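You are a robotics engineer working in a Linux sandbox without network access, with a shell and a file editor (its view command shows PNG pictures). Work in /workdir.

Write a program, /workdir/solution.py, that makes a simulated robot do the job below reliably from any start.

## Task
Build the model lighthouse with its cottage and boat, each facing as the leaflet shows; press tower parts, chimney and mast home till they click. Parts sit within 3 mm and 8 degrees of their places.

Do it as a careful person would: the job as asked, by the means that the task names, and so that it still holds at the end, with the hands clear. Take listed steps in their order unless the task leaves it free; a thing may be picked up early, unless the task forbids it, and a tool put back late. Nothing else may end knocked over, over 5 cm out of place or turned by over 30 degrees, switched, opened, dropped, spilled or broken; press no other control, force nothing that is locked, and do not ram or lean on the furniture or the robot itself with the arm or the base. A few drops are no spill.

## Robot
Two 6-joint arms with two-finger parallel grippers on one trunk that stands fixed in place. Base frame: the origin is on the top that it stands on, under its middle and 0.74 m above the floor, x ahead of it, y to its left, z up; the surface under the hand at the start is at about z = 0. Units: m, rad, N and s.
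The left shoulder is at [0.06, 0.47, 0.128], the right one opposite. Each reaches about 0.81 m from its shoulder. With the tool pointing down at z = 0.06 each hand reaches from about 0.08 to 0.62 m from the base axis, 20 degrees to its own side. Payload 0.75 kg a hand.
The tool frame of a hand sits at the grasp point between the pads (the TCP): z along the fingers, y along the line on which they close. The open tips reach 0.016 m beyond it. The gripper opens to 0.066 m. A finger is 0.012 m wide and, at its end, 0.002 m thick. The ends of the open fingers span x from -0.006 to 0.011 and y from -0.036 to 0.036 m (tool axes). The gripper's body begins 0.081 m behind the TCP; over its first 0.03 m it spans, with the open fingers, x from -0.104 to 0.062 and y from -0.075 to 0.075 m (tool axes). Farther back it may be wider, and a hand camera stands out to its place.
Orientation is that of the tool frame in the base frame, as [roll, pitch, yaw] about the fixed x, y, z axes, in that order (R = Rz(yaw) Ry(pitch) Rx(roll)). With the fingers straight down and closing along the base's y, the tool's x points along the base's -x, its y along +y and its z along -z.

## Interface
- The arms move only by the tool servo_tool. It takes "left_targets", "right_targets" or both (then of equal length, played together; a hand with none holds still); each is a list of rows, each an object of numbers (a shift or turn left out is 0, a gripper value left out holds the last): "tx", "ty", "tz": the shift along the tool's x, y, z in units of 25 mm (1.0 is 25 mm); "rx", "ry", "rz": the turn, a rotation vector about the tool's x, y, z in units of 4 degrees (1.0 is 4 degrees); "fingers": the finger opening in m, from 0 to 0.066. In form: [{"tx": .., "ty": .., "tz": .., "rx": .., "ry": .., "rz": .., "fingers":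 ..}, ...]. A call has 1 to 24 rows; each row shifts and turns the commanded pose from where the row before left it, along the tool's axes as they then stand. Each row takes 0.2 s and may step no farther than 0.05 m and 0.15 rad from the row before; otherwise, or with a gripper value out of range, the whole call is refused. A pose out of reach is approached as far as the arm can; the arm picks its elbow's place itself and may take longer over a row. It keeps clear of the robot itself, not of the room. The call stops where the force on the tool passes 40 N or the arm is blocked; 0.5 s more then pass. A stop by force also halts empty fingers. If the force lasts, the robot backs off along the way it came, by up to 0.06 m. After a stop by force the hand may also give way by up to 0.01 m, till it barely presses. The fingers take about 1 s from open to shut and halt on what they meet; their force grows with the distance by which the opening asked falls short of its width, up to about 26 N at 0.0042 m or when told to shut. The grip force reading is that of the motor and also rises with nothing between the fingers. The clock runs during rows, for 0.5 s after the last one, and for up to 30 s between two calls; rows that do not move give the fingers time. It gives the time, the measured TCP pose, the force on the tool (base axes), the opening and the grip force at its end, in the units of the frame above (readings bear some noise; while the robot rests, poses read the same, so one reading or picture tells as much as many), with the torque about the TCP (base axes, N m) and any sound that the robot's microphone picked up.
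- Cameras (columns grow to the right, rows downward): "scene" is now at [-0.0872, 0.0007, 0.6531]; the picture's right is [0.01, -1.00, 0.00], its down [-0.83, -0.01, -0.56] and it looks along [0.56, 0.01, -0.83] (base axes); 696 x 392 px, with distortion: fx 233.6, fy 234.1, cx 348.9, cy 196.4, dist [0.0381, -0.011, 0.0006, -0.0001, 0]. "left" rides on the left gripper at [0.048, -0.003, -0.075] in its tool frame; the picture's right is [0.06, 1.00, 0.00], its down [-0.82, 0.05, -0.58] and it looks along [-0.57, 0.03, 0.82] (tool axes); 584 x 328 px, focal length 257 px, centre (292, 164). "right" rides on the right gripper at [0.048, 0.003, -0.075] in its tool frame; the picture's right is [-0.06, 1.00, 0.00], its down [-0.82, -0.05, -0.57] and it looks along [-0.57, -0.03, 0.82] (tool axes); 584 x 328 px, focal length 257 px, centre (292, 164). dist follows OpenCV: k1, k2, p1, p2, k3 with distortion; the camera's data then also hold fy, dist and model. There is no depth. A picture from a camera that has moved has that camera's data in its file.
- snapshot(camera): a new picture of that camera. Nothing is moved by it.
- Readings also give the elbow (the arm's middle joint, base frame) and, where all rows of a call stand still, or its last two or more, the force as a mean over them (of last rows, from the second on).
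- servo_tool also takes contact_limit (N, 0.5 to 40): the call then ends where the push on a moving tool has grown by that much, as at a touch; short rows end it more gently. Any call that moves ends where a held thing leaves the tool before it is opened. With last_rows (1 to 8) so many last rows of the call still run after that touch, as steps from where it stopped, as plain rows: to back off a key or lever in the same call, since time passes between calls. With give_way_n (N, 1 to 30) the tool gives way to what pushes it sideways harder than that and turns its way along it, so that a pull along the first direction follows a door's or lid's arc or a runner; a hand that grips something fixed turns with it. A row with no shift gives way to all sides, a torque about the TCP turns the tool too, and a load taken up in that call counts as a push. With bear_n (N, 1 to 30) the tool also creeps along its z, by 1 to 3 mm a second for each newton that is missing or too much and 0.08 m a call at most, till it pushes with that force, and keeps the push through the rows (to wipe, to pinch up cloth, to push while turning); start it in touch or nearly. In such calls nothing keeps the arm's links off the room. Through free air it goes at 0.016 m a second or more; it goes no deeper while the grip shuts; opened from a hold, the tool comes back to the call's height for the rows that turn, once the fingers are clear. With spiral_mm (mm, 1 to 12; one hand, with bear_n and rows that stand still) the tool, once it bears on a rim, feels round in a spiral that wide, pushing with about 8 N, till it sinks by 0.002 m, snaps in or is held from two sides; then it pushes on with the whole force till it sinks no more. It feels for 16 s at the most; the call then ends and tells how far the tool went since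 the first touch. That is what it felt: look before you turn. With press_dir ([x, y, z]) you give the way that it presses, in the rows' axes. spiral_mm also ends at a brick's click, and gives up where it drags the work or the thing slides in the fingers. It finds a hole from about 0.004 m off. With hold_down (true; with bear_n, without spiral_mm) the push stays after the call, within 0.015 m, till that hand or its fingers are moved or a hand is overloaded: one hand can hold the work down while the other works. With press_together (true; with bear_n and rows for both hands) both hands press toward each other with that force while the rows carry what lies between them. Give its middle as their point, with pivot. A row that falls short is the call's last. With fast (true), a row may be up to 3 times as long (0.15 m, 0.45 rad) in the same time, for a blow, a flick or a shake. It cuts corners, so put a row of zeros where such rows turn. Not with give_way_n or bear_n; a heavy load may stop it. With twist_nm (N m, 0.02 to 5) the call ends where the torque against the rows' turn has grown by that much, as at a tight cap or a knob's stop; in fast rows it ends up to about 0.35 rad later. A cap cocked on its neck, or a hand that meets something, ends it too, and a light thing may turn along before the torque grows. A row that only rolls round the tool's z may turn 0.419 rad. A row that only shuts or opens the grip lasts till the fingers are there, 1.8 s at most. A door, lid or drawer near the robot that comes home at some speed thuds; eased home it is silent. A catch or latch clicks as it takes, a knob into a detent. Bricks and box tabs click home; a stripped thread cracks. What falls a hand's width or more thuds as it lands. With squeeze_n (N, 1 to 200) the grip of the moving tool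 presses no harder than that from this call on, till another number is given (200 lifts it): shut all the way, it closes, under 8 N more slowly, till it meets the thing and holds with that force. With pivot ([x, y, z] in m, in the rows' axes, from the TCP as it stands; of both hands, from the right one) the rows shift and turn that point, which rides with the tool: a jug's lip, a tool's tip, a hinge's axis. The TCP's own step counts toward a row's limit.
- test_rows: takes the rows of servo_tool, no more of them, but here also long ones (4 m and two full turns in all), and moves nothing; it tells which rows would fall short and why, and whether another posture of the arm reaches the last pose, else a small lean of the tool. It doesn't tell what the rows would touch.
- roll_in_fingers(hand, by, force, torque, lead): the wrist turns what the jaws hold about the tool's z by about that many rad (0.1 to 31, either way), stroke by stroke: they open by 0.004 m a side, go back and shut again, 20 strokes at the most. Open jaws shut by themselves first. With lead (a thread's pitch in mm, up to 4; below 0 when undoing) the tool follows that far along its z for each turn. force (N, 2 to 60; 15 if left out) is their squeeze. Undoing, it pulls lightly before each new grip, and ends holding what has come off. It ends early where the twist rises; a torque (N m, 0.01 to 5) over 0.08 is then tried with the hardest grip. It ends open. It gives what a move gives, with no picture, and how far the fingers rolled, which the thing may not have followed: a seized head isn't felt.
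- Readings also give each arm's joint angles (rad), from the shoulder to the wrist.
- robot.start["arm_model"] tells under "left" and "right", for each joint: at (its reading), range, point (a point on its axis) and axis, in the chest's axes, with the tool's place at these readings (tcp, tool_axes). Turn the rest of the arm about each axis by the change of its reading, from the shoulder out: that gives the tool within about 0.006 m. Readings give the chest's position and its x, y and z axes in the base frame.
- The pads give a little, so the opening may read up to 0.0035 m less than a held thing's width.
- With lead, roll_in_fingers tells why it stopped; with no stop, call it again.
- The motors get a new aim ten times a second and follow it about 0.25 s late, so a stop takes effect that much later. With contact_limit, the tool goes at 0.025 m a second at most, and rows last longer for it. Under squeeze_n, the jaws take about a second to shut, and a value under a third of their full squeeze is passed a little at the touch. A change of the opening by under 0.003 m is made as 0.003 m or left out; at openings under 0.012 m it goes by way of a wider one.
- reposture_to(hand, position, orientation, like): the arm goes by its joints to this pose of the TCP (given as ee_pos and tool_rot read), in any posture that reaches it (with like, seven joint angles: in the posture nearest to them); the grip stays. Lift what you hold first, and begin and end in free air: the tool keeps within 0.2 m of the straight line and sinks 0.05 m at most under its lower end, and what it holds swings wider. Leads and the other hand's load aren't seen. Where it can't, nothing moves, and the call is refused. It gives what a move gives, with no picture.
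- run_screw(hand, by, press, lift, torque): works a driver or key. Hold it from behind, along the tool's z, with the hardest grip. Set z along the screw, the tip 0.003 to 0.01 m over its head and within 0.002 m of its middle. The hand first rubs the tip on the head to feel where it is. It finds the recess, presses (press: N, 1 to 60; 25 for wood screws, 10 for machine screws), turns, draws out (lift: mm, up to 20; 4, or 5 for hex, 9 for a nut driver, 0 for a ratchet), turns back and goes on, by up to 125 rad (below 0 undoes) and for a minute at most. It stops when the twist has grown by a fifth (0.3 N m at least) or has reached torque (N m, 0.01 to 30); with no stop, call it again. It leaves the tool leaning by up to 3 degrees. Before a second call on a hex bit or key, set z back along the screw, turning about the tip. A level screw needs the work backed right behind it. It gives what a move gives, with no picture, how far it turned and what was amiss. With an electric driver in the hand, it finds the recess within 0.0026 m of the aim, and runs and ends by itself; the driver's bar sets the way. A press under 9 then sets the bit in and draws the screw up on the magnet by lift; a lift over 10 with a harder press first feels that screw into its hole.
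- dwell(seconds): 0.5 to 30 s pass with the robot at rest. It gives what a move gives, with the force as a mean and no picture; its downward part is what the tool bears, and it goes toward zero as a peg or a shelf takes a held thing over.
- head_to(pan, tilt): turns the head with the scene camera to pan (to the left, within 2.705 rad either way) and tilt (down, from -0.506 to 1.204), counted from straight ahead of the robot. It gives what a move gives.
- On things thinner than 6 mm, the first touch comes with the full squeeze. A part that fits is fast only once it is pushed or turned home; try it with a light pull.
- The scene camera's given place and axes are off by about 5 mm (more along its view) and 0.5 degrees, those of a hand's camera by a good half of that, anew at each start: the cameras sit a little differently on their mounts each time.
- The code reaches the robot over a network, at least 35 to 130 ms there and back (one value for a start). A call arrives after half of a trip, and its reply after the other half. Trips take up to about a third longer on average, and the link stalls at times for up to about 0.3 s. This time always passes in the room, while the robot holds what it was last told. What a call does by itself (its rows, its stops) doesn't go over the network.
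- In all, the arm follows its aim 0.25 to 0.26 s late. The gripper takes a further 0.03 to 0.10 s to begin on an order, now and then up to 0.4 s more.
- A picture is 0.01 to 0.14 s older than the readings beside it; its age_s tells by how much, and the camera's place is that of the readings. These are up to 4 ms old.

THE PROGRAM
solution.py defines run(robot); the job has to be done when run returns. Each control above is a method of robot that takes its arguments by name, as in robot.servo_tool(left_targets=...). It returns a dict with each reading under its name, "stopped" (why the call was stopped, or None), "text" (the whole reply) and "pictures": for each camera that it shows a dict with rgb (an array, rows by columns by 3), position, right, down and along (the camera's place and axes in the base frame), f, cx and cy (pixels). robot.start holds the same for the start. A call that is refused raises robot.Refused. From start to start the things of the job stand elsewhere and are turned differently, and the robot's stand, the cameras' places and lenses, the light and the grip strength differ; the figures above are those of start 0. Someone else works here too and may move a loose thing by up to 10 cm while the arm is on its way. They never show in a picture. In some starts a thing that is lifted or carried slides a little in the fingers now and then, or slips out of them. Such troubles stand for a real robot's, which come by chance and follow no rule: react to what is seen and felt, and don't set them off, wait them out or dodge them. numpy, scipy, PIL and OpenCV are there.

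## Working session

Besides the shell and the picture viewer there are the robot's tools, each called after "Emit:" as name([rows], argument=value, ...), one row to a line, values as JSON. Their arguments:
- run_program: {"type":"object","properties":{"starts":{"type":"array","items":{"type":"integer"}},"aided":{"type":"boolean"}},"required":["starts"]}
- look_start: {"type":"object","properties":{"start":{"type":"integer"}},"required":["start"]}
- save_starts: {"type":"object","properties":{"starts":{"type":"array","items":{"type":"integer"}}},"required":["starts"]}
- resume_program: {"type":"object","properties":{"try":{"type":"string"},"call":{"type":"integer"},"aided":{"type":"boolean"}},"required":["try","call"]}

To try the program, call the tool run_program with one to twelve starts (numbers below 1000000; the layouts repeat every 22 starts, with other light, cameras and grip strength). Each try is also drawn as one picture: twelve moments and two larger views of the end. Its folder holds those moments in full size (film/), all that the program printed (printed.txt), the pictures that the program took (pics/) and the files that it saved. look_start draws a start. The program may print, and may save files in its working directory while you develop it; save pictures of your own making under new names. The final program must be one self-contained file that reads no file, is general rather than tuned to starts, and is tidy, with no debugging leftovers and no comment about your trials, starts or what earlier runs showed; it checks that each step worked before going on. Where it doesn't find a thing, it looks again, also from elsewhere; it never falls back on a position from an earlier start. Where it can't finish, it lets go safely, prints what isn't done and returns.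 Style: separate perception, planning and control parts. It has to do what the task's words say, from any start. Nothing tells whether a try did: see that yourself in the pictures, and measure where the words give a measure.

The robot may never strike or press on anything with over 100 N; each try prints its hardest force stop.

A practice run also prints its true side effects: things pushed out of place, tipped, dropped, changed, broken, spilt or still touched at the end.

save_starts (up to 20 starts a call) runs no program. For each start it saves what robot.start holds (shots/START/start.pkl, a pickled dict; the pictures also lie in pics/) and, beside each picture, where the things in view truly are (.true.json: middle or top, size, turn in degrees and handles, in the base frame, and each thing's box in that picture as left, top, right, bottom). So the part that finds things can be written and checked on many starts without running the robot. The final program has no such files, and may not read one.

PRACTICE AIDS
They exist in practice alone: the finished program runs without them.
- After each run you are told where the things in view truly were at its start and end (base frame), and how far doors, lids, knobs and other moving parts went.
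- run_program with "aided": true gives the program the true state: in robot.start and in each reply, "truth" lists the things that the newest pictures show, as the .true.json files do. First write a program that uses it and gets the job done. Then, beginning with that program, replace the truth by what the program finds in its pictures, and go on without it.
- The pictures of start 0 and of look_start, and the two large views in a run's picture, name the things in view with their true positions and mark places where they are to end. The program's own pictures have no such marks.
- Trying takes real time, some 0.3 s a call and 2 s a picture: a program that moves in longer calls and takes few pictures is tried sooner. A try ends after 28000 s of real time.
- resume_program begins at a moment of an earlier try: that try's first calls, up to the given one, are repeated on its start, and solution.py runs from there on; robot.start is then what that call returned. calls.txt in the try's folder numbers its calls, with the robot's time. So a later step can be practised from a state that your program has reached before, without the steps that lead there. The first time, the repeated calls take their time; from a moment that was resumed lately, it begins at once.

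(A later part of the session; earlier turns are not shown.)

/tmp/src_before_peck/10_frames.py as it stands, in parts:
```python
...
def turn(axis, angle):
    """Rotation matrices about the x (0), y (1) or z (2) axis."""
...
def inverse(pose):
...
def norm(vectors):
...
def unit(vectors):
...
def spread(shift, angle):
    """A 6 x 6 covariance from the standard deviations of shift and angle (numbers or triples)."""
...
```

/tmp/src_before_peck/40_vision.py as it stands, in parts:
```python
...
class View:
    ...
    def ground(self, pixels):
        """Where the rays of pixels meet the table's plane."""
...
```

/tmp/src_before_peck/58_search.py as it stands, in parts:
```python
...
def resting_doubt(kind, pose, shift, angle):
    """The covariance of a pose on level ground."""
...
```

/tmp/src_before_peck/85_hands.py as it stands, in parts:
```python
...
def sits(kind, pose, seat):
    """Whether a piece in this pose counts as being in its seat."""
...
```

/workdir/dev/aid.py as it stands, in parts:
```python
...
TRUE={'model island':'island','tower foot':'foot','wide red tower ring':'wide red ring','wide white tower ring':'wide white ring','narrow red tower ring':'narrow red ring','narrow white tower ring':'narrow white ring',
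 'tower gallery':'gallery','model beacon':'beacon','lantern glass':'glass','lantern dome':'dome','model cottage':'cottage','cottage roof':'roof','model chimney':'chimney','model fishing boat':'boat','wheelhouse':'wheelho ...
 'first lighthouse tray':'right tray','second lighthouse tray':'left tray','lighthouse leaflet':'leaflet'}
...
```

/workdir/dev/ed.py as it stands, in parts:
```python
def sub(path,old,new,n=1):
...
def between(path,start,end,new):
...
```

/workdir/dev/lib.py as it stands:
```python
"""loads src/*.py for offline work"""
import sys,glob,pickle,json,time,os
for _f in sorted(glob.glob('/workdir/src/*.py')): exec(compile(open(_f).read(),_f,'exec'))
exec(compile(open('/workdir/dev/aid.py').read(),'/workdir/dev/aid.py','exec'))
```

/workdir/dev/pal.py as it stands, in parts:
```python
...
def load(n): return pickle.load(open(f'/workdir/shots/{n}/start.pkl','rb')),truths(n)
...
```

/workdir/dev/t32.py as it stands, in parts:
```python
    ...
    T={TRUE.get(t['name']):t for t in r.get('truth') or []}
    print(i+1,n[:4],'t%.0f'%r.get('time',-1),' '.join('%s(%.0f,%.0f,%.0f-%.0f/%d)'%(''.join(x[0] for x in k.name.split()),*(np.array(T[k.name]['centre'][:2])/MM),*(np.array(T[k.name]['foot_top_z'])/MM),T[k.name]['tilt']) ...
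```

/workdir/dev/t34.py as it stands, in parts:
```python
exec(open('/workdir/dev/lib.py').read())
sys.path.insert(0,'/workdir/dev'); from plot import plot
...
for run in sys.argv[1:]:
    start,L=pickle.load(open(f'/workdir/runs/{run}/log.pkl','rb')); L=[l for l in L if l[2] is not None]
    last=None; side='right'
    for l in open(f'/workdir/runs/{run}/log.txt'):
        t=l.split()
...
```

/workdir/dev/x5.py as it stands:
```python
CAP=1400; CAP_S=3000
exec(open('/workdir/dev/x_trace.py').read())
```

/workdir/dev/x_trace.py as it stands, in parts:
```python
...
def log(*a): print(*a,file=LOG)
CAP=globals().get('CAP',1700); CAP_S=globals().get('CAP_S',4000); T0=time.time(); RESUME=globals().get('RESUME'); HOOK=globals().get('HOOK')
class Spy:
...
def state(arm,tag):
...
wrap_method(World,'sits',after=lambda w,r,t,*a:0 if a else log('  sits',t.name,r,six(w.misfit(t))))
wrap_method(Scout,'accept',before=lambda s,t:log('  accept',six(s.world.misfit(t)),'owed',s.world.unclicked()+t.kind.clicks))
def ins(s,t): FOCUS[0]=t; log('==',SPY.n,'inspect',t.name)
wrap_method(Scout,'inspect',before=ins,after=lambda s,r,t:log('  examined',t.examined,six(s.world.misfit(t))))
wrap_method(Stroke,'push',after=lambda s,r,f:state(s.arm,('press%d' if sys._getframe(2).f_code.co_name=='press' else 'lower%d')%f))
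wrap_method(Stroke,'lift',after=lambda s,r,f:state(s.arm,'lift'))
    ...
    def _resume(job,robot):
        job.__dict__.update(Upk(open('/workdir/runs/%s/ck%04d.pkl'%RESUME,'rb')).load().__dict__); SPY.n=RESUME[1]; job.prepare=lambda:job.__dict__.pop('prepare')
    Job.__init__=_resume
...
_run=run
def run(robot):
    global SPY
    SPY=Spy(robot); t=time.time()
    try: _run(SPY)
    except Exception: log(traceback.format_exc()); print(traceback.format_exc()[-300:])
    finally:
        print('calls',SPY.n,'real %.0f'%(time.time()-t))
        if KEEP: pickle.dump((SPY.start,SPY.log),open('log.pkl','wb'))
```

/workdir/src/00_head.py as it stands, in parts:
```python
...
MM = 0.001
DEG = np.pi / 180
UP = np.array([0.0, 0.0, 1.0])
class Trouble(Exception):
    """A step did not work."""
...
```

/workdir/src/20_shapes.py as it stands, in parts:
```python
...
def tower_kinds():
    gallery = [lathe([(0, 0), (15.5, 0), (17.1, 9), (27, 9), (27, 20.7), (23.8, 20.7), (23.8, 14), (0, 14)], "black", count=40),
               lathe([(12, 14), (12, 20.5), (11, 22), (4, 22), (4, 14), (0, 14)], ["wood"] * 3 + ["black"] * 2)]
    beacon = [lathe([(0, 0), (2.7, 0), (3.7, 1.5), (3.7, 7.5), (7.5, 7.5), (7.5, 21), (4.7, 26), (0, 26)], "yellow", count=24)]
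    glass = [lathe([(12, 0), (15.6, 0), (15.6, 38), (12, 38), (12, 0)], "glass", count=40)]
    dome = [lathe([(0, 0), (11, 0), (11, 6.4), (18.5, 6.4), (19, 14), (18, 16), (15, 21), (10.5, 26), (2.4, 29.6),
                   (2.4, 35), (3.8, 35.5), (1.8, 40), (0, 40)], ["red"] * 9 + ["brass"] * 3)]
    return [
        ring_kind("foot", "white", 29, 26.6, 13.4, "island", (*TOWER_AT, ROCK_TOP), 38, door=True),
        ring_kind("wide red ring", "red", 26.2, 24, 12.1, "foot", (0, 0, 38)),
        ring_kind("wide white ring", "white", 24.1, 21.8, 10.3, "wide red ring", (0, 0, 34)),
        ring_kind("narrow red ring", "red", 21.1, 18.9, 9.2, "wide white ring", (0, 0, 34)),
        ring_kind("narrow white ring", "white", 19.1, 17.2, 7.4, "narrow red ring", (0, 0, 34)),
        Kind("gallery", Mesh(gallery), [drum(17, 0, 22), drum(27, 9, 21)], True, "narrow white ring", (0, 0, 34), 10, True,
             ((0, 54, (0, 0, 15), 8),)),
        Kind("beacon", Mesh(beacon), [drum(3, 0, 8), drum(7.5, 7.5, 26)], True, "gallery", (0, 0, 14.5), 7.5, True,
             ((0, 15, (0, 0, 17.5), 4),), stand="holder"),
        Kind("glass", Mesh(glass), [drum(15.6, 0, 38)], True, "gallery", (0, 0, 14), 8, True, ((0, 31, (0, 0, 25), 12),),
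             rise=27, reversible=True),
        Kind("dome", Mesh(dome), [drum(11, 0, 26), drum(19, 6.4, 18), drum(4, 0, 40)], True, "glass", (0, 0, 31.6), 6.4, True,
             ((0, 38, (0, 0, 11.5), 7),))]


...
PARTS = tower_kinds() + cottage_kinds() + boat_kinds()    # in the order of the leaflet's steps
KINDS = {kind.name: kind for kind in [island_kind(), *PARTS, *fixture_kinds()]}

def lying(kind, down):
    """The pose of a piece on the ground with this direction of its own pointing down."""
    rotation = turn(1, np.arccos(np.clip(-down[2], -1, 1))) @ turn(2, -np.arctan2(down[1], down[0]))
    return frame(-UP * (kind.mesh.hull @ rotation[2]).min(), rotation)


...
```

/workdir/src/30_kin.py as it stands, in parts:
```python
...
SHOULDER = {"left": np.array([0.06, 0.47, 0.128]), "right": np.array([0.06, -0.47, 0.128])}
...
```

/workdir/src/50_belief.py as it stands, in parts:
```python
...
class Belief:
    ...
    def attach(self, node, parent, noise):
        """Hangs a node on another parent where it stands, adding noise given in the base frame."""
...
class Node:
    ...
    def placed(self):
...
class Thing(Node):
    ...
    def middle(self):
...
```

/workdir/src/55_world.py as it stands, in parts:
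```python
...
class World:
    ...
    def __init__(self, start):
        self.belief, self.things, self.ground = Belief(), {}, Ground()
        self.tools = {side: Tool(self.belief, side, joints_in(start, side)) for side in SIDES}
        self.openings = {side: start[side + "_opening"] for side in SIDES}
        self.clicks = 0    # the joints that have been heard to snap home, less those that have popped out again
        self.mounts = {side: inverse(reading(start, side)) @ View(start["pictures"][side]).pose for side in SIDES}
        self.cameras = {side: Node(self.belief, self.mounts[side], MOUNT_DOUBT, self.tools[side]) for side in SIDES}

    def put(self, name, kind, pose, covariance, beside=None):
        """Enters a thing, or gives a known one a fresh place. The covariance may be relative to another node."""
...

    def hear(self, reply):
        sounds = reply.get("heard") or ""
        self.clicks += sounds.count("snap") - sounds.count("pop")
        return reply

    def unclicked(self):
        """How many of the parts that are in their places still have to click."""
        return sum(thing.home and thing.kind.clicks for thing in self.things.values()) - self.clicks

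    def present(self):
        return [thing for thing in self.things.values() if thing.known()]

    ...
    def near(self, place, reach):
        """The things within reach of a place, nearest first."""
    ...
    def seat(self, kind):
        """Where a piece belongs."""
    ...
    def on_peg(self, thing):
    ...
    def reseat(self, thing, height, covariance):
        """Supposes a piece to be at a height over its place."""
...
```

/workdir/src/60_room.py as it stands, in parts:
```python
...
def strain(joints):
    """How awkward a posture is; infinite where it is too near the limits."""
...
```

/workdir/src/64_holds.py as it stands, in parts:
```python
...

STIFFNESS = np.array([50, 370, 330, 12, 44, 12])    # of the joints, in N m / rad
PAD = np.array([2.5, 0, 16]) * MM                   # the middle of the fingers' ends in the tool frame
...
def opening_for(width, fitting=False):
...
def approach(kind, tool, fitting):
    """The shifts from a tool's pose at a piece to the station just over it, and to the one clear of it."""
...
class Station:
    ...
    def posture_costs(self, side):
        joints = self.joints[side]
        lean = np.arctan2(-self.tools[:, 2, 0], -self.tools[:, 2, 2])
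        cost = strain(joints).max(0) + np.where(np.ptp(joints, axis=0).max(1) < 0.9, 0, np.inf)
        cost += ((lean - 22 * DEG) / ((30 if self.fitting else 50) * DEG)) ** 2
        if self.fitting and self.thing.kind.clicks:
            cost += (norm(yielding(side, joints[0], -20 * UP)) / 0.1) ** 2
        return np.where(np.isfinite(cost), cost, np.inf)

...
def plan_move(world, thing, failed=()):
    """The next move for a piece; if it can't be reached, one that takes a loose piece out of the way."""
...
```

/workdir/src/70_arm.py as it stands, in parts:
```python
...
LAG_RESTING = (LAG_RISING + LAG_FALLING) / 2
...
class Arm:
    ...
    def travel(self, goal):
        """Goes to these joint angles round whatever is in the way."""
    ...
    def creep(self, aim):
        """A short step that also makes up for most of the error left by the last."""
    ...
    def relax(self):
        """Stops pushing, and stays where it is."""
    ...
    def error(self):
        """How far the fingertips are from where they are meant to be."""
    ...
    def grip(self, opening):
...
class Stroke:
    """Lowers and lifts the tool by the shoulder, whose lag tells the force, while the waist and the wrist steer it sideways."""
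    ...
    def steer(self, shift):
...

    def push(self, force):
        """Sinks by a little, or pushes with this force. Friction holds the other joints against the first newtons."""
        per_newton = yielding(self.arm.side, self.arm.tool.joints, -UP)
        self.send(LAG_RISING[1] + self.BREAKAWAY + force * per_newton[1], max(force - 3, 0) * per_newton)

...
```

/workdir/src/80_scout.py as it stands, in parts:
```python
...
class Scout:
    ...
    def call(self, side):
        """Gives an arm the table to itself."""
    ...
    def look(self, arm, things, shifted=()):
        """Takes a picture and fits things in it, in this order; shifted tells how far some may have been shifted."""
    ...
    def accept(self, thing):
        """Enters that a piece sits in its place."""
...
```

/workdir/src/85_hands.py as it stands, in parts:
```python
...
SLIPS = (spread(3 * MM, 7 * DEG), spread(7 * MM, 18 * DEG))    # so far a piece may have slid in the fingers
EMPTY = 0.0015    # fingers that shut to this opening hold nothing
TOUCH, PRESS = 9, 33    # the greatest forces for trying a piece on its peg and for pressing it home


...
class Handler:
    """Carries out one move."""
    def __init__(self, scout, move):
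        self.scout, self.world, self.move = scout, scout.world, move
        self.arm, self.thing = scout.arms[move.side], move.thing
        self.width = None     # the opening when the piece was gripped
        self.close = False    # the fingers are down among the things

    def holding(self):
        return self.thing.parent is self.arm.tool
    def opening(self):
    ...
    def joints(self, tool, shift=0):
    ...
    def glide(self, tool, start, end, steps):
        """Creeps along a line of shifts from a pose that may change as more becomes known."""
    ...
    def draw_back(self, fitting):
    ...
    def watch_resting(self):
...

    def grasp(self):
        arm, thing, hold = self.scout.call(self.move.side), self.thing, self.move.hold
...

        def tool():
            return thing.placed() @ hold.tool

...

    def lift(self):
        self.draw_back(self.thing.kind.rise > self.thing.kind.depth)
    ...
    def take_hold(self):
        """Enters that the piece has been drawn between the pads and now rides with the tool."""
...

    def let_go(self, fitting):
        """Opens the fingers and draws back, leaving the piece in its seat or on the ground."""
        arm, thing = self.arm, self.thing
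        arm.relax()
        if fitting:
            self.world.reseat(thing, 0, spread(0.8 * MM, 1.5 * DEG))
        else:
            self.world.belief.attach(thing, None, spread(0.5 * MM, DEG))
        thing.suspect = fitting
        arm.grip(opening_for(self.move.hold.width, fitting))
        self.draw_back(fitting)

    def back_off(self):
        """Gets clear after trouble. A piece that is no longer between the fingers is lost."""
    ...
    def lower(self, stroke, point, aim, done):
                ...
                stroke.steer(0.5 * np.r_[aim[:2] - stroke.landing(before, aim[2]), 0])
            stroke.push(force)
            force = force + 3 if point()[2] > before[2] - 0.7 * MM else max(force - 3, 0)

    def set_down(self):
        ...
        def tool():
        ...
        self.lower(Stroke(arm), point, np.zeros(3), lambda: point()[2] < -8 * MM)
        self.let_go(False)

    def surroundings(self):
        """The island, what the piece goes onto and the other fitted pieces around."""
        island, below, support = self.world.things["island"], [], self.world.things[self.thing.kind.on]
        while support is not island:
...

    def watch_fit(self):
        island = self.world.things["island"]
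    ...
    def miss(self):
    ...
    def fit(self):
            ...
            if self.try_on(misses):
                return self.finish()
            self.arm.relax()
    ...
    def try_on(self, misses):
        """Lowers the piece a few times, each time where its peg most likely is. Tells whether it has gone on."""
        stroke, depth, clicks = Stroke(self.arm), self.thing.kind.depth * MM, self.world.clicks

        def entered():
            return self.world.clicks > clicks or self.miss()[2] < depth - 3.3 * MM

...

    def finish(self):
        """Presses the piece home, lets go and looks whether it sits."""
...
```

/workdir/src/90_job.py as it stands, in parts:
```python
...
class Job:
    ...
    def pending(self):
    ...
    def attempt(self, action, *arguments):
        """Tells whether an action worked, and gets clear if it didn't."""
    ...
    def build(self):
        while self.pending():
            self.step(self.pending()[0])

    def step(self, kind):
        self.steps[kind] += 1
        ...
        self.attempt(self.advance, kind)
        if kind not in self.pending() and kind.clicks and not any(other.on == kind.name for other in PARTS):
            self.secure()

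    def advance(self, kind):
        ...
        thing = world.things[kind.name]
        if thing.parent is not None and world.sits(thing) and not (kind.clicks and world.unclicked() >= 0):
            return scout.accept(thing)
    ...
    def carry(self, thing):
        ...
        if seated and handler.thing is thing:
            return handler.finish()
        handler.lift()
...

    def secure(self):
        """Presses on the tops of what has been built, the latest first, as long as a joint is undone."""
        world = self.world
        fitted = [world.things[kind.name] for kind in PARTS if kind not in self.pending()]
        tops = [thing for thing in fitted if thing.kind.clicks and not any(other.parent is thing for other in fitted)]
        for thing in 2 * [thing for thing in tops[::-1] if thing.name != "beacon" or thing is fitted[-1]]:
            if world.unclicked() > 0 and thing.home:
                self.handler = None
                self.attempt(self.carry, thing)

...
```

```bash
cd /workdir && cp -r src /tmp/src_024 && PYTHONPATH=dev python3 - <<'E'
from ed import *
sub('64','STIFFNESS = np.array([50, 370, 330, 12, 44, 12])   ','STIFFNESS = np.array([50, 370, 330, 40, 145, 40])  ')
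sub('64','-20 * UP)) / 0.1) ** 2','-20 * UP)) / 0.045) ** 2')
sub('20','(0, 0, 14.5), 7.5, True,','(0, 0, 14.5), 7.5, False,')
sub('70','''        """Sinks by a little, or pushes with this force. Friction holds the other joints against the first newtons."""''','''        """Sinks by a little, or pushes with this force; the other joints are braced against it so that they stay put."""''')
sub('70','''    def push(self, force):''','''    def push(self, force, borne):''')
sub('70','max(force - 3, 0) * per_newton)','borne * per_newton)')
sub('70','or pushes with this force; the other joints are braced against it so that they stay put.','or pushes with this force. The other joints are braced for the force that is borne.')
sub('85','''TOUCH, PRESS = 9, 33    # the greatest forces for trying a piece on its peg and for pressing it home
''','''TOUCH, PRESSES = 9, (27, 30, 33, 33)    # the greatest forces for trying a piece on its peg and for pressing it home
ALOFT = 0.12      # from this height on, a small push from the side undoes the joints of the tower
''')
sub('85','            stroke.push(force)\n            force = force + 3 if','            stroke.push(force, max(force - 3, 0))\n            force = force + 3 if')
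between('85','    def grasp(self):','    def lift(self):','''    def grasp_pose(self):
        return self.thing.placed() @ self.move.hold.tool

    def grasp(self):
        arm, thing = self.scout.call(self.move.side), self.thing
        thing.pose = self.move.source if thing.parent is None else inverse(thing.parent.placed()) @ self.move.source
        over, clear = approach(thing.kind, self.grasp_pose(), False)
        arm.grip(opening_for(self.move.hold.width))
        arm.travel(self.joints(self.grasp_pose(), clear))
        for start, end, steps in ((clear, (clear + over) / 2, 2), ((clear + over) / 2, over, 3), (over, 3 * MM * UP, 4)):
            self.watch_resting()
            self.glide(self.grasp_pose, start, end, steps)
        self.watch_resting()
        self.close_in()

    def close_in(self):
        """Brings the open fingers the last bit to the piece, and shuts them."""
        arm, thing, hold = self.arm, self.thing, self.move.hold
        for _ in range(5):
            arm.creep(self.joints(self.grasp_pose()))
            if norm(arm.error()) < 1.2 * MM:
                break
        if norm(arm.error()) > 4 * MM:
            raise Trouble(f"the fingers don't get down to the {thing.name}")
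        arm.grip(0)
        self.width, thing.examined = self.opening(), False
        if not max(hold.width - 0.004 if hold.exact else 0.005, EMPTY) < self.width < hold.width + 0.003:
            raise Trouble(f"the fingers don't get hold of the {thing.name}")
        self.take_hold()

''')
between('85','    def let_go(self, fitting):','    def back_off(self):','''    def let_go(self, fitting):
        """Opens the fingers, leaving the piece in its seat or on the ground."""
        arm, thing = self.arm, self.thing
        arm.relax()
        if fitting:
            self.world.reseat(thing, 0, spread(0.8 * MM, 1.5 * DEG))
        else:
            self.world.belief.attach(thing, None, spread(0.5 * MM, DEG))
        thing.suspect = fitting
        arm.grip(opening_for(self.move.hold.width, fitting))

''')
sub('85','''        self.let_go(False)
''','''        self.let_go(False)
        self.draw_back(False)
''')
sub('85','return self.finish()','return self.finish(False)')
sub('90','return handler.finish()','return handler.finish(True)')
s=open('src/85_hands.py').read(); s=s[:s.index('    def finish(self):')]+'''    def finish(self, unstrained):
        """Presses the piece home, lets go and looks whether it sits. High up it is first gripped afresh, free of strain."""
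        world, thing, kind = self.world, self.thing, self.thing.kind
        thing.home, aloft = False, world.seat(kind)[2, 3] > ALOFT
        owed = max(world.unclicked(), 0) if kind in TOWER else 0
        wanted = self.clicks + 1 + owed if kind.clicks else np.inf
        for round_, most in enumerate(PRESSES if kind.clicks else [TOUCH] * (unstrained or not aloft)):
            if world.clicks >= wanted:
                break
            if round_ > 0 or (aloft and not unstrained):
                self.grip_afresh()
            self.press(most, lambda: world.clicks >= wanted, round_ > 0)
            self.arm.relax()
        self.let_go(True)
        self.draw_back(True)
        if not self.watch_fitted() or not (world.clicks >= wanted or world.sits(thing)):
            raise Trouble(f"the {thing.name} doesn't sit in its place")
        self.scout.accept(thing)

    def watch_fitted(self):
        """Looks at the piece that has been let go. Tells whether it shows."""
        island = self.world.things["island"]
        doubts = {self.thing: SLIPS[0], island: resting_doubt(island.kind, island.placed(), 3 * MM, 1.5 * DEG)}
        return self.thing not in self.scout.look(self.arm, self.surroundings() + [self.thing], doubts).absent

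    def grip_afresh(self):
        self.let_go(True)
        if not (self.watch_fitted() and self.world.on_peg(self.thing)):
            raise Trouble(f"the {self.thing.name} hasn't stayed on its peg")
        self.close_in()

    def press(self, most, done, sway):
        """Pushes straight down, harder step by step until done or till the pads slide; at the end it may sway a little."""
        stroke, start = Stroke(self.arm), self.miss()
        stroke.stay, last = self.arm.tool.joints + LAG_RESTING, start
        outward = unit((self.arm.tool.placed()[:3, 3] - SHOULDER[self.arm.side]) * (1, 1, 0))
        stages = [(force, 0) for force in range(3, most + 1, 3)] + [(most - 6, offset) for offset in (MM, -MM) * sway]
        with suppress(Trouble):
            for force, offset in stages:
                for _ in range(4):
                    if done() or self.arm.force() > 36:
                        return
                    stroke.push(force, force + 1)
                    now = self.miss()
                    sunk, aside, last = last[2] - now[2], (now - start) * (1, 1, 0) - offset * outward, now
                    if now[2] < -4.5 * MM or (force > 15 and now[2] < -1.5 * MM and sunk > 1.2 * MM):
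                        return
                    stroke.steer(-sunk * UP - 0.7 * unit(aside) * max(norm(aside) - 0.3 * MM, 0))
                    if norm(aside) < (0.5 if offset else 1.2) * MM and sunk < 1.5 * MM:
                        break
'''
open('src/85_hands.py','w').write(s)
sub('85','''        self.close = False    # the fingers are down among the things
''','''        self.close = False    # the fingers are down among the things
''')
sub('85','''        owed = max(world.unclicked(), 0) if kind in TOWER else 0
        wanted = self.clicks + 1 + owed if kind.clicks else np.inf
''','''        wanted = world.clicks_due(kind, self.owed)
''')
sub('85','''        self.close = False    # the fingers are down among the things
''','''        self.close = False    # the fingers are down among the things
        self.owed = self.world.unclicked()
''')
E
grep -n "def unit" -A3 src/10_frames.py; cat src/50_belief.py | sed -n 85,156p
```

```text
60:def unit(vectors):
61-    return vectors / np.maximum(norm(vectors)[..., None], 1e-12)
62-
63-

    def correct(self, change):
        self.pose = nudge(self.pose, change)

    def placed(self):
        return self.local()[0] if self.parent is None else self.parent.placed() @ self.pose


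class Thing(Node):
    def __init__(self, belief, name, kind, pose, covariance):
        super().__init__(belief, pose, covariance)
        self.name, self.kind = name, kind
        self.lost = False        # it isn't where it was
        self.examined = False    # how it lies and faces has been seen from close by
        self.suspect = False     # it was left at its place, but not as it should be
        self.home = False        # it has been seen to sit in its place

    def known(self):
        return not self.lost and (not isinstance(self.parent, Thing) or self.parent.known())

    def middle(self):
        return apply(self.placed(), self.kind.mesh.middle)

    def upright(self):
        return self.placed()[2, 2] > 0.97


class Tool(Node):
    """Where an arm's tool truly is: its readings corrected by joint offsets, a shifted and tilted base,
    and a small local error that fades as the arm moves on."""

    PRIOR = np.diag(np.r_[np.array([1.5, 1.2, 1.5, 4.5, 3, 3]) * DEG, [7 * MM] * 3, [0.5 * DEG] * 2] ** 2)
    LOCAL = spread(0.6 * MM, 0.15 * DEG)

    def __init__(self, belief, side, joints):
        self.belief, self.side, self.joints, self.parent = belief, side, joints, None
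        self.errors = np.zeros(17)
        belief.enrol(self, np.pad(self.PRIOR, (0, 6)) + np.pad(self.LOCAL, (11, 0)))

    def correct(self, change):
        self.errors = self.errors + change

    def base(self):
        return nudge(frame(SHOULDER[self.side]), np.r_[self.errors[6:11], 0]) @ frame(-SHOULDER[self.side])

    def links_at(self, joints):
        base = self.base()
        upper, fore, tool = (base @ link for link in links(self.side, joints + self.errors[:6]))
        return upper, fore, frame(tool[..., :3, 3] + self.errors[11:14], cv2.Rodrigues(self.errors[14:])[0] @ tool[..., :3, :3])

    def at(self, joints):
        return self.links_at(joints)[2]

    def joints_for(self, pose):
        """The joint readings at which the tool truly has this pose."""
        pose = frame(pose[..., :3, 3] - self.errors[11:14], cv2.Rodrigues(-self.errors[14:])[0] @ pose[..., :3, :3])
        return backward(self.side, inverse(self.base()) @ pose) - self.errors[:6]

    def local(self):
        pose = self.at(self.joints)
        return pose, np.c_[jacobian(self.side, self.joints + self.errors[:6]),
                           lever(pose[:3, 3] - SHOULDER[self.side])[:, :5], np.eye(6)]

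    def note(self, joints):
        """Takes a new reading."""
        kept = np.exp(-norm((joints - self.joints) * (1, 1, 1, 0.4, 0.6, 0.3)) / 0.4)
        slots, covariance = slice(self.slots.stop - 6, self.slots.stop), self.belief.covariance
        self.joints = joints
        self.errors[11:] *= kept
        covariance[slots] *= kept
        covariance[:, slots] *= kept
        covariance[slots, slots] += (1 - kept ** 2) * self.LOCAL
```

```bash
cd /workdir && PYTHONPATH=dev python3 - <<'E'
from ed import *
sub('20','''def lying(kind, down):''','''def stack(kind):
    """The pieces from the island up to this one."""
    return [] if kind.on is None else stack(KINDS[kind.on]) + [kind]


def lying(kind, down):''')
sub('55','''        self.clicks = 0    # the joints that have been heard to snap home, less those that have popped out again
''','''        self.clicks = Counter()    # for the lowest piece of each stack: the joints that have snapped home and not popped out
        self.site = PARTS[0]       # the lowest piece of the stack that is being built
''')
between('55','    def hear(self, reply):','    def present(self):','''    def hear(self, reply):
        sounds = reply.get("heard") or ""
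        self.clicks[self.site] += sounds.count("snap")
        self.clicks[self.site if self.clicks[self.site] else PARTS[0]] -= sounds.count("pop")
        return reply

    def clicked(self, kind):
        """Whether a piece and all under it have been heard to click."""
        return kind.clicks and self.clicks[stack(kind)[0]] >= sum(piece.clicks for piece in stack(kind))

''')
sub('85','''        self.owed = self.world.unclicked()
''','''        self.world.site = stack(self.thing.kind)[0]
''')
sub('85','''        wanted = world.clicks_due(kind, self.owed)
''','')
sub('85','            if world.clicks >= wanted:\n','            if world.clicked(kind):\n')
sub('85','self.press(most, lambda: world.clicks >= wanted, round_ > 0)','self.press(most, round_ > 0)')
sub('85','(world.clicks >= wanted or world.sits(thing))','(world.clicked(kind) or world.sits(thing))')
sub('85','def press(self, most, done, sway):','def press(self, most, sway):')
sub('85','harder step by step until done or till the pads slide','harder step by step till it clicks or the pads slide')
sub('85','if done() or self.arm.force() > 36:','if self.world.clicked(self.thing.kind) or self.arm.force() > 36:')
sub('85','stroke, depth, clicks = Stroke(self.arm), self.thing.kind.depth * MM, self.world.clicks','stroke, depth = Stroke(self.arm), self.thing.kind.depth * MM')
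sub('85','return self.world.clicks > clicks or self.miss()','return self.world.clicked(self.thing.kind) or self.miss()')
between('85','        island, below, support = self.world.things["island"]','    def watch_fit(self):','''        below = [self.world.things[kind.name] for kind in stack(self.thing.kind)[-2::-1]]
        return [self.world.things["island"], *below[:3], *[other for other in self.world.near(self.thing.middle(), 0.1) if other.home][:3]]

''')
sub('90','if thing.parent is not None and world.sits(thing) and not (kind.clicks and world.unclicked() >= 0):','if thing.parent is not None and world.sits(thing) and world.clicked(kind) == kind.clicks:')
sub('90','''        if kind not in self.pending() and kind.clicks and not any(other.on == kind.name for other in PARTS):
            self.secure()
''','')
sub('90','''            self.step(self.pending()[0])
''','''            self.step(self.pending()[0])
        self.secure()
''')
between('90','    def secure(self):','def run(robot):','''    def secure(self):
        """Presses on the top of each stack again as long as a joint in it is undone."""
        for kind in 2 * [kind for kind in PARTS if kind.clicks and not any(other.on == kind.name for other in PARTS)]:
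            if not self.world.clicked(kind) and kind not in self.pending():
                self.handler = None
                self.attempt(self.carry, self.world.things[kind.name])


''')
sub('dev/x_trace.py',"'owed',s.world.unclicked()+t.kind.clicks","'owed',sum(k.clicks for k in stack(t.kind))-s.world.clicks[stack(t.kind)[0]]")
sub('dev/x_trace.py',"after=lambda s,r,f:state(s.arm,('press%d'","after=lambda s,r,f,b:state(s.arm,('press%d'")
sub('dev/x_trace.py',"job.prepare=lambda:job.__dict__.pop('prepare')","job.prepare=lambda:job.__dict__.pop('prepare'); FIX and FIX(job)")
sub('dev/x_trace.py',"HOOK=globals().get('HOOK')","HOOK=globals().get('HOOK'); FIX=globals().get('FIX')")
E
cat dev/x5.py; cat build.py
cat > dev/x6.py <<'E'
# pop / recover experiment on the gallery, then go on with the job
RESUME=('024_start2',461); CAP=1500; CAP_S=3000
def FIX(job):
    w=job.world; n=w.clicks; w.clicks=Counter({PARTS[0]:n}); w.site=PARTS[0]
def HOOK():
    build=Job.build
    def exp(job):
        w=job.world; g=w.things['gallery']
        for k,(d,ang) in enumerate([(2.5,0),(2.5,180),(5,0),(5,180),(6,90),(7,0)]):
            h=job.handler=Handler(job.scout,plan_move(w,g)); h.grasp(); arm=h.arm
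            T=arm.tool.placed(); out=turn(2,ang*DEG)@unit((T[:3,3]-SHOULDER[arm.side])*(1,1,0)); log('== %d shove %g %g'%(SPY.n,d,ang))
            for s in (.5,1,1): arm.creep(h.joints(T,out*d*MM*s))
            log('  clicks',w.clicks[PARTS[0]])
            if not job.attempt(h.finish,False): job.attempt(job.scout.inspect,g); job.scout.accept(g)
            log('  clicks after',w.clicks[PARTS[0]])
        build(job)
    Job.build=exp
exec(open('/workdir/dev/x_trace.py').read())
E
python3 build.py dev/x6.py && python3 dev/lint.py; ls runs/024_start2/ck0461.pkl; sed -n 459,463p runs/024_start2/calls.txt
```

```text
CAP=1400; CAP_S=3000
exec(open('/workdir/dev/x_trace.py').read())
"""python3 build.py [extra.py ...]  -> solution.py (src/*.py + extras)"""
import sys,glob
def source(extra=()):
    parts=[open(f).read().strip('\n') for f in sorted(glob.glob('/workdir/src/*.py'))+list(extra)]
    return '\n\n\n'.join(parts)+'\n'
if __name__=='__main__':
    open('/workdir/solution.py','w').write(source(sys.argv[1:]))
unused heading
unused wrap
lines 2590 longest 146
runs/024_start2/ck0461.pkl
459 640.3 s servo_tool
460 642.3 s servo_tool
461 642.6 s snapshot
462 644.7 s servo_tool
463 648.7 s servo_tool
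```

Emit:
resume_program(try="024_start2", call=461, aided=true)

```text
start 2: the program ran to its end; ended at 1760 s after 1040 calls; force stops 0; side effects: lh tray r is still touched; lh chimney is still touched; picture: runs/025_start2/film.png
truly, at the start (base frame, m): model island middle [0.509, -0.05, 0.02], turned 85.0 degrees; model beacon middle [0.625, -0.354, 0.02], turned 88.0 degrees; model cottage middle [0.507, 0.146, 0.022], turned 139.0 degrees; cottage roof middle [0.424, 0.234, 0.023], turned -95.0 degrees; model fishing boat middle [0.593, 0.303, 0.018], turned -155.0 degrees; wheelhouse middle [0.471, 0.326, 0.014], turned -14.0 degrees; tower foot middle [0.434, -0.274, 0.028], turned 73.0 degrees; wide red tower ring middle [0.522, -0.433, 0.026], turned 88.0 degrees; wide white tower ring middle [0.624, -0.277, 0.026], turned 88.0 degrees; narrow red tower ring middle [0.521, -0.348, 0.026], turned 88.0 degrees; narrow white tower ring middle [0.622, -0.432, 0.026], turned 88.0 degrees; tower gallery middle [0.422, -0.429, 0.015], turned 88.0 degrees; lantern glass middle [0.425, -0.349, 0.023], turned 88.0 degrees; lantern dome middle [0.529, -0.268, 0.024], turned 88.0 degrees; model chimney middle [0.588, 0.12, 0.011], turned -142.0 degrees; model mast middle [0.64, 0.16, 0.036], turned 90.0 degrees
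truly, at the end (base frame, m): model island middle [0.508, -0.05, 0.02], turned 85.0 degrees; model cottage middle [0.477, -0.021, 0.047], turned 84.0 degrees; cottage roof middle [0.477, -0.02, 0.077], turned 84.0 degrees; model fishing boat middle [0.593, 0.303, 0.018], turned -155.0 degrees; wheelhouse middle [0.471, 0.326, 0.014], turned -14.0 degrees; tower foot middle [0.485, -0.114, 0.054], turned 86.0 degrees; wide red tower ring middle [0.485, -0.114, 0.09], turned 122.0 degrees; wide white tower ring middle [0.484, -0.114, 0.124], turned 111.0 degrees; narrow red tower ring middle [0.484, -0.114, 0.158], turned 120.0 degrees; narrow white tower ring middle [0.484, -0.114, 0.192], turned 128.0 degrees; tower gallery middle [0.484, -0.114, 0.216], turned 178.0 degrees; lantern glass middle [0.484, -0.114, 0.238], turned 59.0 degrees; lantern dome middle [0.484, -0.114, 0.27], turned 56.0 degrees; model chimney middle [0.59, 0.12, 0.01], turned 1.0 degrees; model mast middle [0.64, 0.16, 0.036], turned 90.0 degrees; second lighthouse tray middle [0.54, 0.23, 0.007], turned 90.0 degrees
the fingers don't get down to the gallery
in command_to
    self.send(self.sweep(self.commanded(), command, 0.005))
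    ~~~~~~~~~^^^^^^^^^^^^^^^^^^^^^^^^^^^^^^^^^^^^^^^^^^^^^^
  File "solution.py", line 1890, in send
    reply = self.robot.servo_tool(**{self.side + "_targets": rows})
  File "<string>", line 15, in call
SystemError: dev cap

calls 1501 real 1527
```

```bash
cd /workdir; python3 dev/sm.py 025_start2; grep -n "clicks\|shove" runs/025_start2/log.txt
```

```text
# 025_start2
  461 gallery R30  
  483 shove 2.5 0   [0.1 0.1 0.0 | 0.3 -0.1 0.0]
  494 gallery R30  
  512 shove 2.5 180 x0 p30  pop pop snap pop snap [0.3 -0.0 0.0 | 0.2 -0.2 0.0] owed 1
  600 gallery R30  
  618 shove 5 0 x0 p27  [0.2 0.3 0.1 | 0.1 -0.2 0.0] owed 1
  701 gallery R30  
  719 shove 5 180 x0 p33  pop snap pop snap pop snap pop snap pop snap [0.1 0.3 -0.0 | 0.2 -0.2 0.0] owed 1
  821 gallery R30  
  843 shove 6 90 x0 p27  [T872 the fingers don't get down to the gallery]
  872 back off  
  879 inspect gallery   True [-0.3 0.1 0.5 | 0.2 -0.3 0.0] [-0.3 0.1 0.5 | 0.2 -0.3 0.0] owed 1
  885 gallery R30  
  907 shove 7 0 x0 p33  pop snap [0.3 0.3 0.1 | 0.1 -0.1 0.0] owed 1
  1006 beacon R25 > 23 x1 p0  [0.1 -0.1 0.1 | 0.1 -0.7 0.0] owed 1
  1055 glass R30 > 30 x1 p33  snap pop snap pop snap pop snap pop snap [-0.0 -0.2 0.2 | -0.4 0.3 -0.0] owed 1
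  1211 dome R30 > 31 x1 p33  snap pop snap pop snap pop snap pop snap [0.1 0.1 -0.1 | -0.1 0.2 -0.0] owed 1
  1361 examine cottage   0.75 m-0 0.74 m1384 True err[-0.7 1.1 -0.6] yaw 0 tilt 0/0
  1369 cottage L30 > 30 x1 p9  [-0.4 0.4 0.0 | 0.3 -0.2 -0.4]
  1417 examine roof   0.61 m7405 True err[-1.3 1.2 -0.6] yaw -0 tilt 0/0
  1421 roof L40 > 40 x1 p9  [-0.3 0.2 -0.0 | 0.1 -0.1 -0.4]
  1475 examine chimney   0.73 0.76 True err[0.6 1.2 -0.4] tilt 90/90
  1482 chimney L-40   EXC SystemError: dev cap
23:== 483 shove 2.5 0
27:  clicks 6
36:  clicks after 6
55:== 512 shove 2.5 180
61:  clicks 4
155:  clicks after 5
174:== 618 shove 5 0
178:  clicks 5
264:  clicks after 5
283:== 719 shove 5 180
287:  clicks 5
402:  clicks after 5
425:== 843 shove 6 90
429:  clicks 5
472:  clicks after 5
495:== 907 shove 7 0
499:  clicks 5
603:  clicks after 5
```

View /workdir/runs/025_start2/film.png

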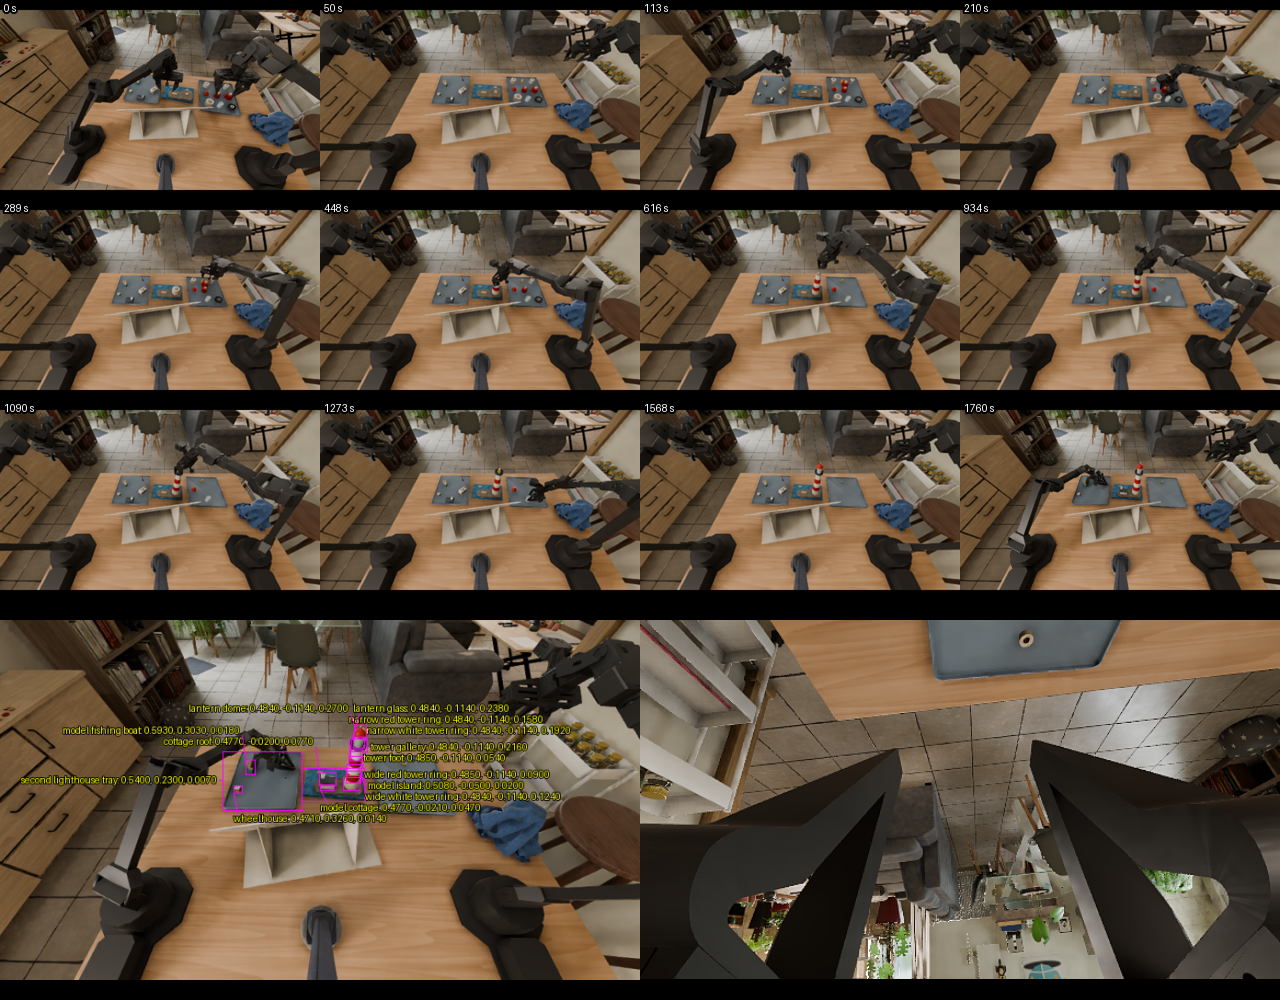

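```bash
cd /workdir && cat > dev/t33.py <<'E'
exec(open('/workdir/dev/lib.py').read())
import re
run,a,b=sys.argv[1],int(sys.argv[2]),int(sys.argv[3])
start,L=pickle.load(open(f'/workdir/runs/{run}/log.pkl','rb')); L=[l for l in L if l[2] is not None]
tag={}; n0=None
for l in open(f'/workdir/runs/{run}/log.txt'):
    t=l.split()
    if n0 is None and t[0]=='==': n0=int(t[1]); n0=0 if n0<5 else n0
    if len(t)>1 and t[0].isdigit(): tag[int(t[0])]=t[1].ljust(7)+(' '+l[l.find('rel')+3:].split(']')[0]+']' if 'rel' in l else '')+' L '+' '.join(t[t.index('lag')+2:t.index('lag')+6:1])
Z=dict(zip([p.name for p in PARTS],np.array([30,68,102,136,170,204,218.5,218,249.6])))
last=None;xy=None
for i,(n,kw,r) in list(enumerate(L,n0))[:b-n0]:
    T={TRUE.get(t['name']):t for t in r.get('truth') or []}
    if 'foot' in T: xy=np.array(T['foot']['centre'][:2])
    elif xy is None and 'gallery' in T: xy=np.array(T['gallery']['centre'][:2])
    if i+1<a or xy is None: continue
    s=' '.join('%s%s%s'%(''.join(x[0] for x in k.name.split()),'+%.0f'%dz if dz>.6 else '','/%d'%T[k.name]['tilt'] if T[k.name]['tilt'] else '')+('@%.0f'%T[k.name]['yaw'] if len(sys.argv)>4 else '') for k in PARTS[:9] if k.name in T and norm(T[k.name]['centre'][:2]-xy)<.02 and abs(dz:=T[k.name]['foot_top_z'][0]/MM-Z[k.name])<14)
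    print(i+1,tag.get(i+1,n[:4]),'|',s,r.get('heard') or '')
E
python3 dev/t33.py 025_start2 510 580 y | cut -c1-150
```

```text
510 snap | f@87 wrr@123 wwr@114 nrr@123 nwr@131 g+1@-178 
511 creep   L -33 -1 1 -5 | f@87 wrr@123 wwr@114 nrr@123 nwr@131 g+1@-178 
512 grip    L -32 -3 0 -4 | f@87 wrr@123 wwr@114 nrr@123 nwr@131 g+1@-178 
513 creep   [-0.1 0.1 0.2] L -36 2 1 -6 | f@87 wrr@123 wwr@114 nrr@123 nwr@131 g+1@-178 
514 creep   [-1.1 -1.0 0.2] L -37 4 1 -7 | f@87 wrr/1@123 wwr/1@114 nrr/1@123 nwr/1@131 g/1@-178 pop
515 creep   [-1.8 -1.5 1.4] L -34 2 0 -5 | f@87 wrr@123 wwr+1/1@114 nrr+1/1@123 nwr+2/1@131 g+1/1@-178 pop
516 cmd     [-1.9 -1.8 1.3] L -19 -4 0 -2 | f@87 wrr@123 wwr+1/1@114 nrr+1/1@123 nwr+2/1@131 g+1/1@-178 
517 grip    L -20 -4 0 -6 | f@87 wrr@123 wwr+1@114 nrr+2@123 nwr+2@131 g+2@-179 
518 snap | f@87 wrr@123 wwr+1@114 nrr+2@123 nwr+2@131 g+2@-179 
519 creep   L -7 -11 0 -4 | f@87 wrr@123 wwr+1@114 nrr+2@123 nwr+2@131 g+2@-179 
520 creep   L -8 -10 -1 -6 | f@87 wrr@123 wwr+1@114 nrr+2@123 nwr+2@131 g+2@-179 
521 grip    L -8 -10 -1 -6 | f@87 wrr@123 wwr+1@114 nrr+1@123 nwr+2@131 g+2@-179 
522 press3  [0.6 0.5 0.4] L 2 -2 0 6 | f@87 wrr@123 wwr+1@114 nrr+1@123 nwr+1@131 g+1@-179 
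523 press6  [0.7 0.5 0.4] L 6 2 0 9 | f@87 wrr@123 wwr+1@114 nrr+1@123 nwr+1@131 g+1@-179 
524 press9  [0.7 0.4 0.3] L 10 6 -5 11 | f@87 wrr@123 wwr+1@114 nrr+1@123 nwr+1@131 g+1@-179 snap
525 press12 [0.5 0.3 0.2] L 16 8 -5 15 | f@87 wrr@123 wwr+1@114 nrr+1@123 nwr+1@131 g+1@-179 
526 press15 [0.5 0.2 0.1] L 19 14 -4 14 | f@87 wrr@123 wwr+1@114 nrr+1@123 nwr+1@131 g+1@-179 
527 press18 [-0.1 -0.1 -0.4] L 24 18 -3 12 | f@87 wrr@123 wwr+1@114 nrr+1@123 nwr+1@131 g+1@-179 
528 press21 [0.1 -0.2 -1.2] L 29 20 -6 17 | f@87 wrr@123 wwr@114 nrr@123 nwr@131 g@-179 
529 press24 [0.0 -0.3 -1.4] L 33 25 -5 17 | f@87 wrr@123 wwr@114 nrr@123 nwr@131 g@-179 
530 press27 [0.1 -0.7 -3.7] L 37 24 0 22 | f@87 wrr@123 wwr@114 nrr@123 nwr@131 g@-179 
531 cmd     [0.0 -0.1 -3.9] L -23 0 -1 -6 | f@87 wrr@123 wwr@114 nrr@123 nwr+1@131 g+1@-179 
532 cmd     [-0.6 -0.6 -4.1] L -18 -7 1 -2 | f@87 wrr@123 wwr@114 nrr@123 nwr@131 g@-179 
533 grip    L -19 0 2 -11 | f@87 wrr@123 wwr@114 nrr@123 nwr@131 g+1@-179 
534 snap | f@87 wrr@123 wwr@114 nrr@123 nwr@131 g+1@-179 
535 creep   L -32 5 -2 -12 | f@87 wrr@123 wwr@114 nrr@123 nwr@131 g+1@-179 
536 creep   L -34 1 5 -6 | f@87 wrr@123 wwr@114 nrr@123 nwr@131 g+1@-179 
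537 creep   L -34 -1 4 -1 | f@87 wrr@123 wwr@114 nrr@123 nwr@131 g+1@-179 
538 creep   L -36 -2 5 -4 | f@87 wrr@123 wwr@114 nrr@123 nwr@131 g+1@-179 
539 creep   L -32 -2 3 -2 | f@87 wrr@123 wwr@114 nrr@123 nwr@131 g+1@-179 
540 grip    L -31 -3 3 -3 | f@87 wrr@123 wwr@114 nrr@123 nwr@131 g+1@-179 
541 press3  [0.4 0.2 -0.1] L 2 0 -2 1 | f@87 wrr@123 wwr@114 nrr@123 nwr@131 g@-179 
542 press6  [0.3 0.0 -0.2] L 7 2 0 5 | f@87 wrr@123 wwr@114 nrr@123 nwr@131 g@-179 
543 press9  [0.3 -0.1 -0.3] L 10 7 0 4 | f@87 wrr@123 wwr@114 nrr@123 nwr@131 g@-179 
544 press12 [0.2 0.0 -0.4] L 15 11 -1 6 | f@87 wrr@123 wwr@114 nrr@123 nwr@131 g@-179 
545 press15 [0.4 0.1 -0.4] L 21 13 -2 12 | f@87 wrr@123 wwr@114 nrr@123 nwr@131 g@-179 
546 press18 [0.4 -0.1 -0.6] L 23 18 -1 11 | f@87 wrr@123 wwr@114 nrr@123 nwr@131 g@-179 
547 press21 [0.1 -0.4 -0.7] L 30 22 0 11 | f@87 wrr@123 wwr@114 nrr@123 nwr@131 g@-179 
548 press24 [0.3 0.2 -1.0] L 34 22 1 19 | f@87 wrr@123 wwr@114 nrr@123 nwr@131 g@-179 
549 press27 [0.1 0.2 -2.3] L 37 24 0 22 | f@87 wrr@123 wwr@114 nrr@123 nwr@131 g@-179 
550 cmd     [-0.6 -0.9 -4.8] L -21 -8 1 -4 | f@87 wrr@123 wwr@114 nrr@123 nwr/1@131 g/1@-179 
551 cmd     [-0.5 -0.7 -5.0] L -19 -8 -1 3 | f@87 wrr@123 wwr@114 nrr@123 nwr@131 g@-179 
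552 grip    L -19 -8 -1 3 | f@87 wrr@123 wwr@114 nrr@123 nwr@131 g+1@-179 
553 snap | f@87 wrr@123 wwr@114 nrr@123 nwr@131 g+1@-179 
554 creep   L -18 -18 -4 1 | f@87 wrr@123 wwr@114 nrr@123 nwr@131 g+1@-179 
555 creep   L -17 -13 2 -2 | f@87 wrr@123 wwr@114 nrr@123 nwr@131 g+1@-179 
556 creep   L -16 -14 0 -5 | f@87 wrr@123 wwr@114 nrr@123 nwr@131 g+1@-179 
557 creep   L -15 -13 0 -5 | f@87 wrr@123 wwr@114 nrr@123 nwr@131 g+1@-179 
558 creep   L -15 -10 -1 -8 | f@87 wrr@123 wwr@114 nrr@123 nwr@131 g+1@-179 
559 grip    L -14 -11 0 -5 | f@87 wrr@123 wwr@114 nrr@123 nwr@131 g@-179 
560 press3  [0.9 0.5 0.1] L 2 -1 1 5 | f@87 wrr@123 wwr@114 nrr@123 nwr@131 g@-179 
561 press6  [0.8 0.2 0.1] L 6 3 0 6 | f@87 wrr@123 wwr@114 nrr@123 nwr@131 g@-178 
562 press9  [0.7 0.2 -0.0] L 11 6 0 9 | f@87 wrr@123 wwr@114 nrr@123 nwr@131 g@-178 
563 press12 [0.8 0.1 -0.1] L 16 10 -2 11 | f@87 wrr@123 wwr@114 nrr@123 nwr@131 g@-178 
564 press15 [0.6 0.0 -0.2] L 19 15 -1 11 | f@87 wrr@123 wwr@114 nrr@123 nwr@131 g@-178 
565 press18 [0.7 0.1 -0.2] L 26 17 -4 16 | f@87 wrr@123 wwr@114 nrr@123 nwr@131 g@-178 
566 press21 [0.5 0.2 -0.2] L 30 20 -4 19 | f@87 wrr@123 wwr@114 nrr@123 nwr@131 g@-178 
567 press24 [0.2 0.3 -0.5] L 33 25 -2 19 | f@87 wrr@123 wwr@114 nrr@123 nwr@131 g@-179 
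568 press27 [0.2 0.2 -0.5] L 39 28 0 21 | f@87 wrr@123 wwr@114 nrr@123 nwr@131 g@-179 
569 press30 [-0.0 -0.1 -2.6] L 41 29 0 24 | f@87 wrr@123 wwr@114 nrr@123 nwr@131 g@-179 pop
570 cmd     [-0.2 -0.6 -5.2] L -23 -6 1 -3 | f@87 wrr@123 wwr@114 nrr@123 nwr@131 g@-179 snap
571 cmd     [-0.2 -0.8 -5.3] L -18 -7 -1 0 | f@87 wrr@123 wwr@114 nrr@123 nwr@131 g@-179 
572 grip    L -18 -7 -3 -1 | f@87 wrr@123 wwr@114 nrr@123 nwr@131 g+1@-179 
573 snap | f@87 wrr@123 wwr@114 nrr@123 nwr@131 g+1@-179 
574 creep   L -28 -8 -4 -7 | f@87 wrr@123 wwr@114 nrr@123 nwr@131 g+1@-179 
575 creep   L -31 -5 -4 -12 | f@87 wrr@123 wwr@114 nrr@123 nwr@131 g+1@-179 
576 creep   L -33 -1 -1 -7 | f@87 wrr@123 wwr@114 nrr@123 nwr@131 g+1@-179 
577 creep   L -30 -3 2 -3 | f@87 wrr@123 wwr@114 nrr@123 nwr@131 g+1@-179 
578 creep   L -28 -4 5 0 | f@87 wrr@123 wwr@114 nrr@123 nwr@131 g+1@-179 
579 grip    L -27 -7 0 -2 | f@87 wrr@123 wwr@114 nrr@123 nwr@131 g@-179 
580 press3  [0.3 0.7 0.0] L 2 -1 0 4 | f@87 wrr@123 wwr@113 nrr@123 nwr@131 g@-179 
```

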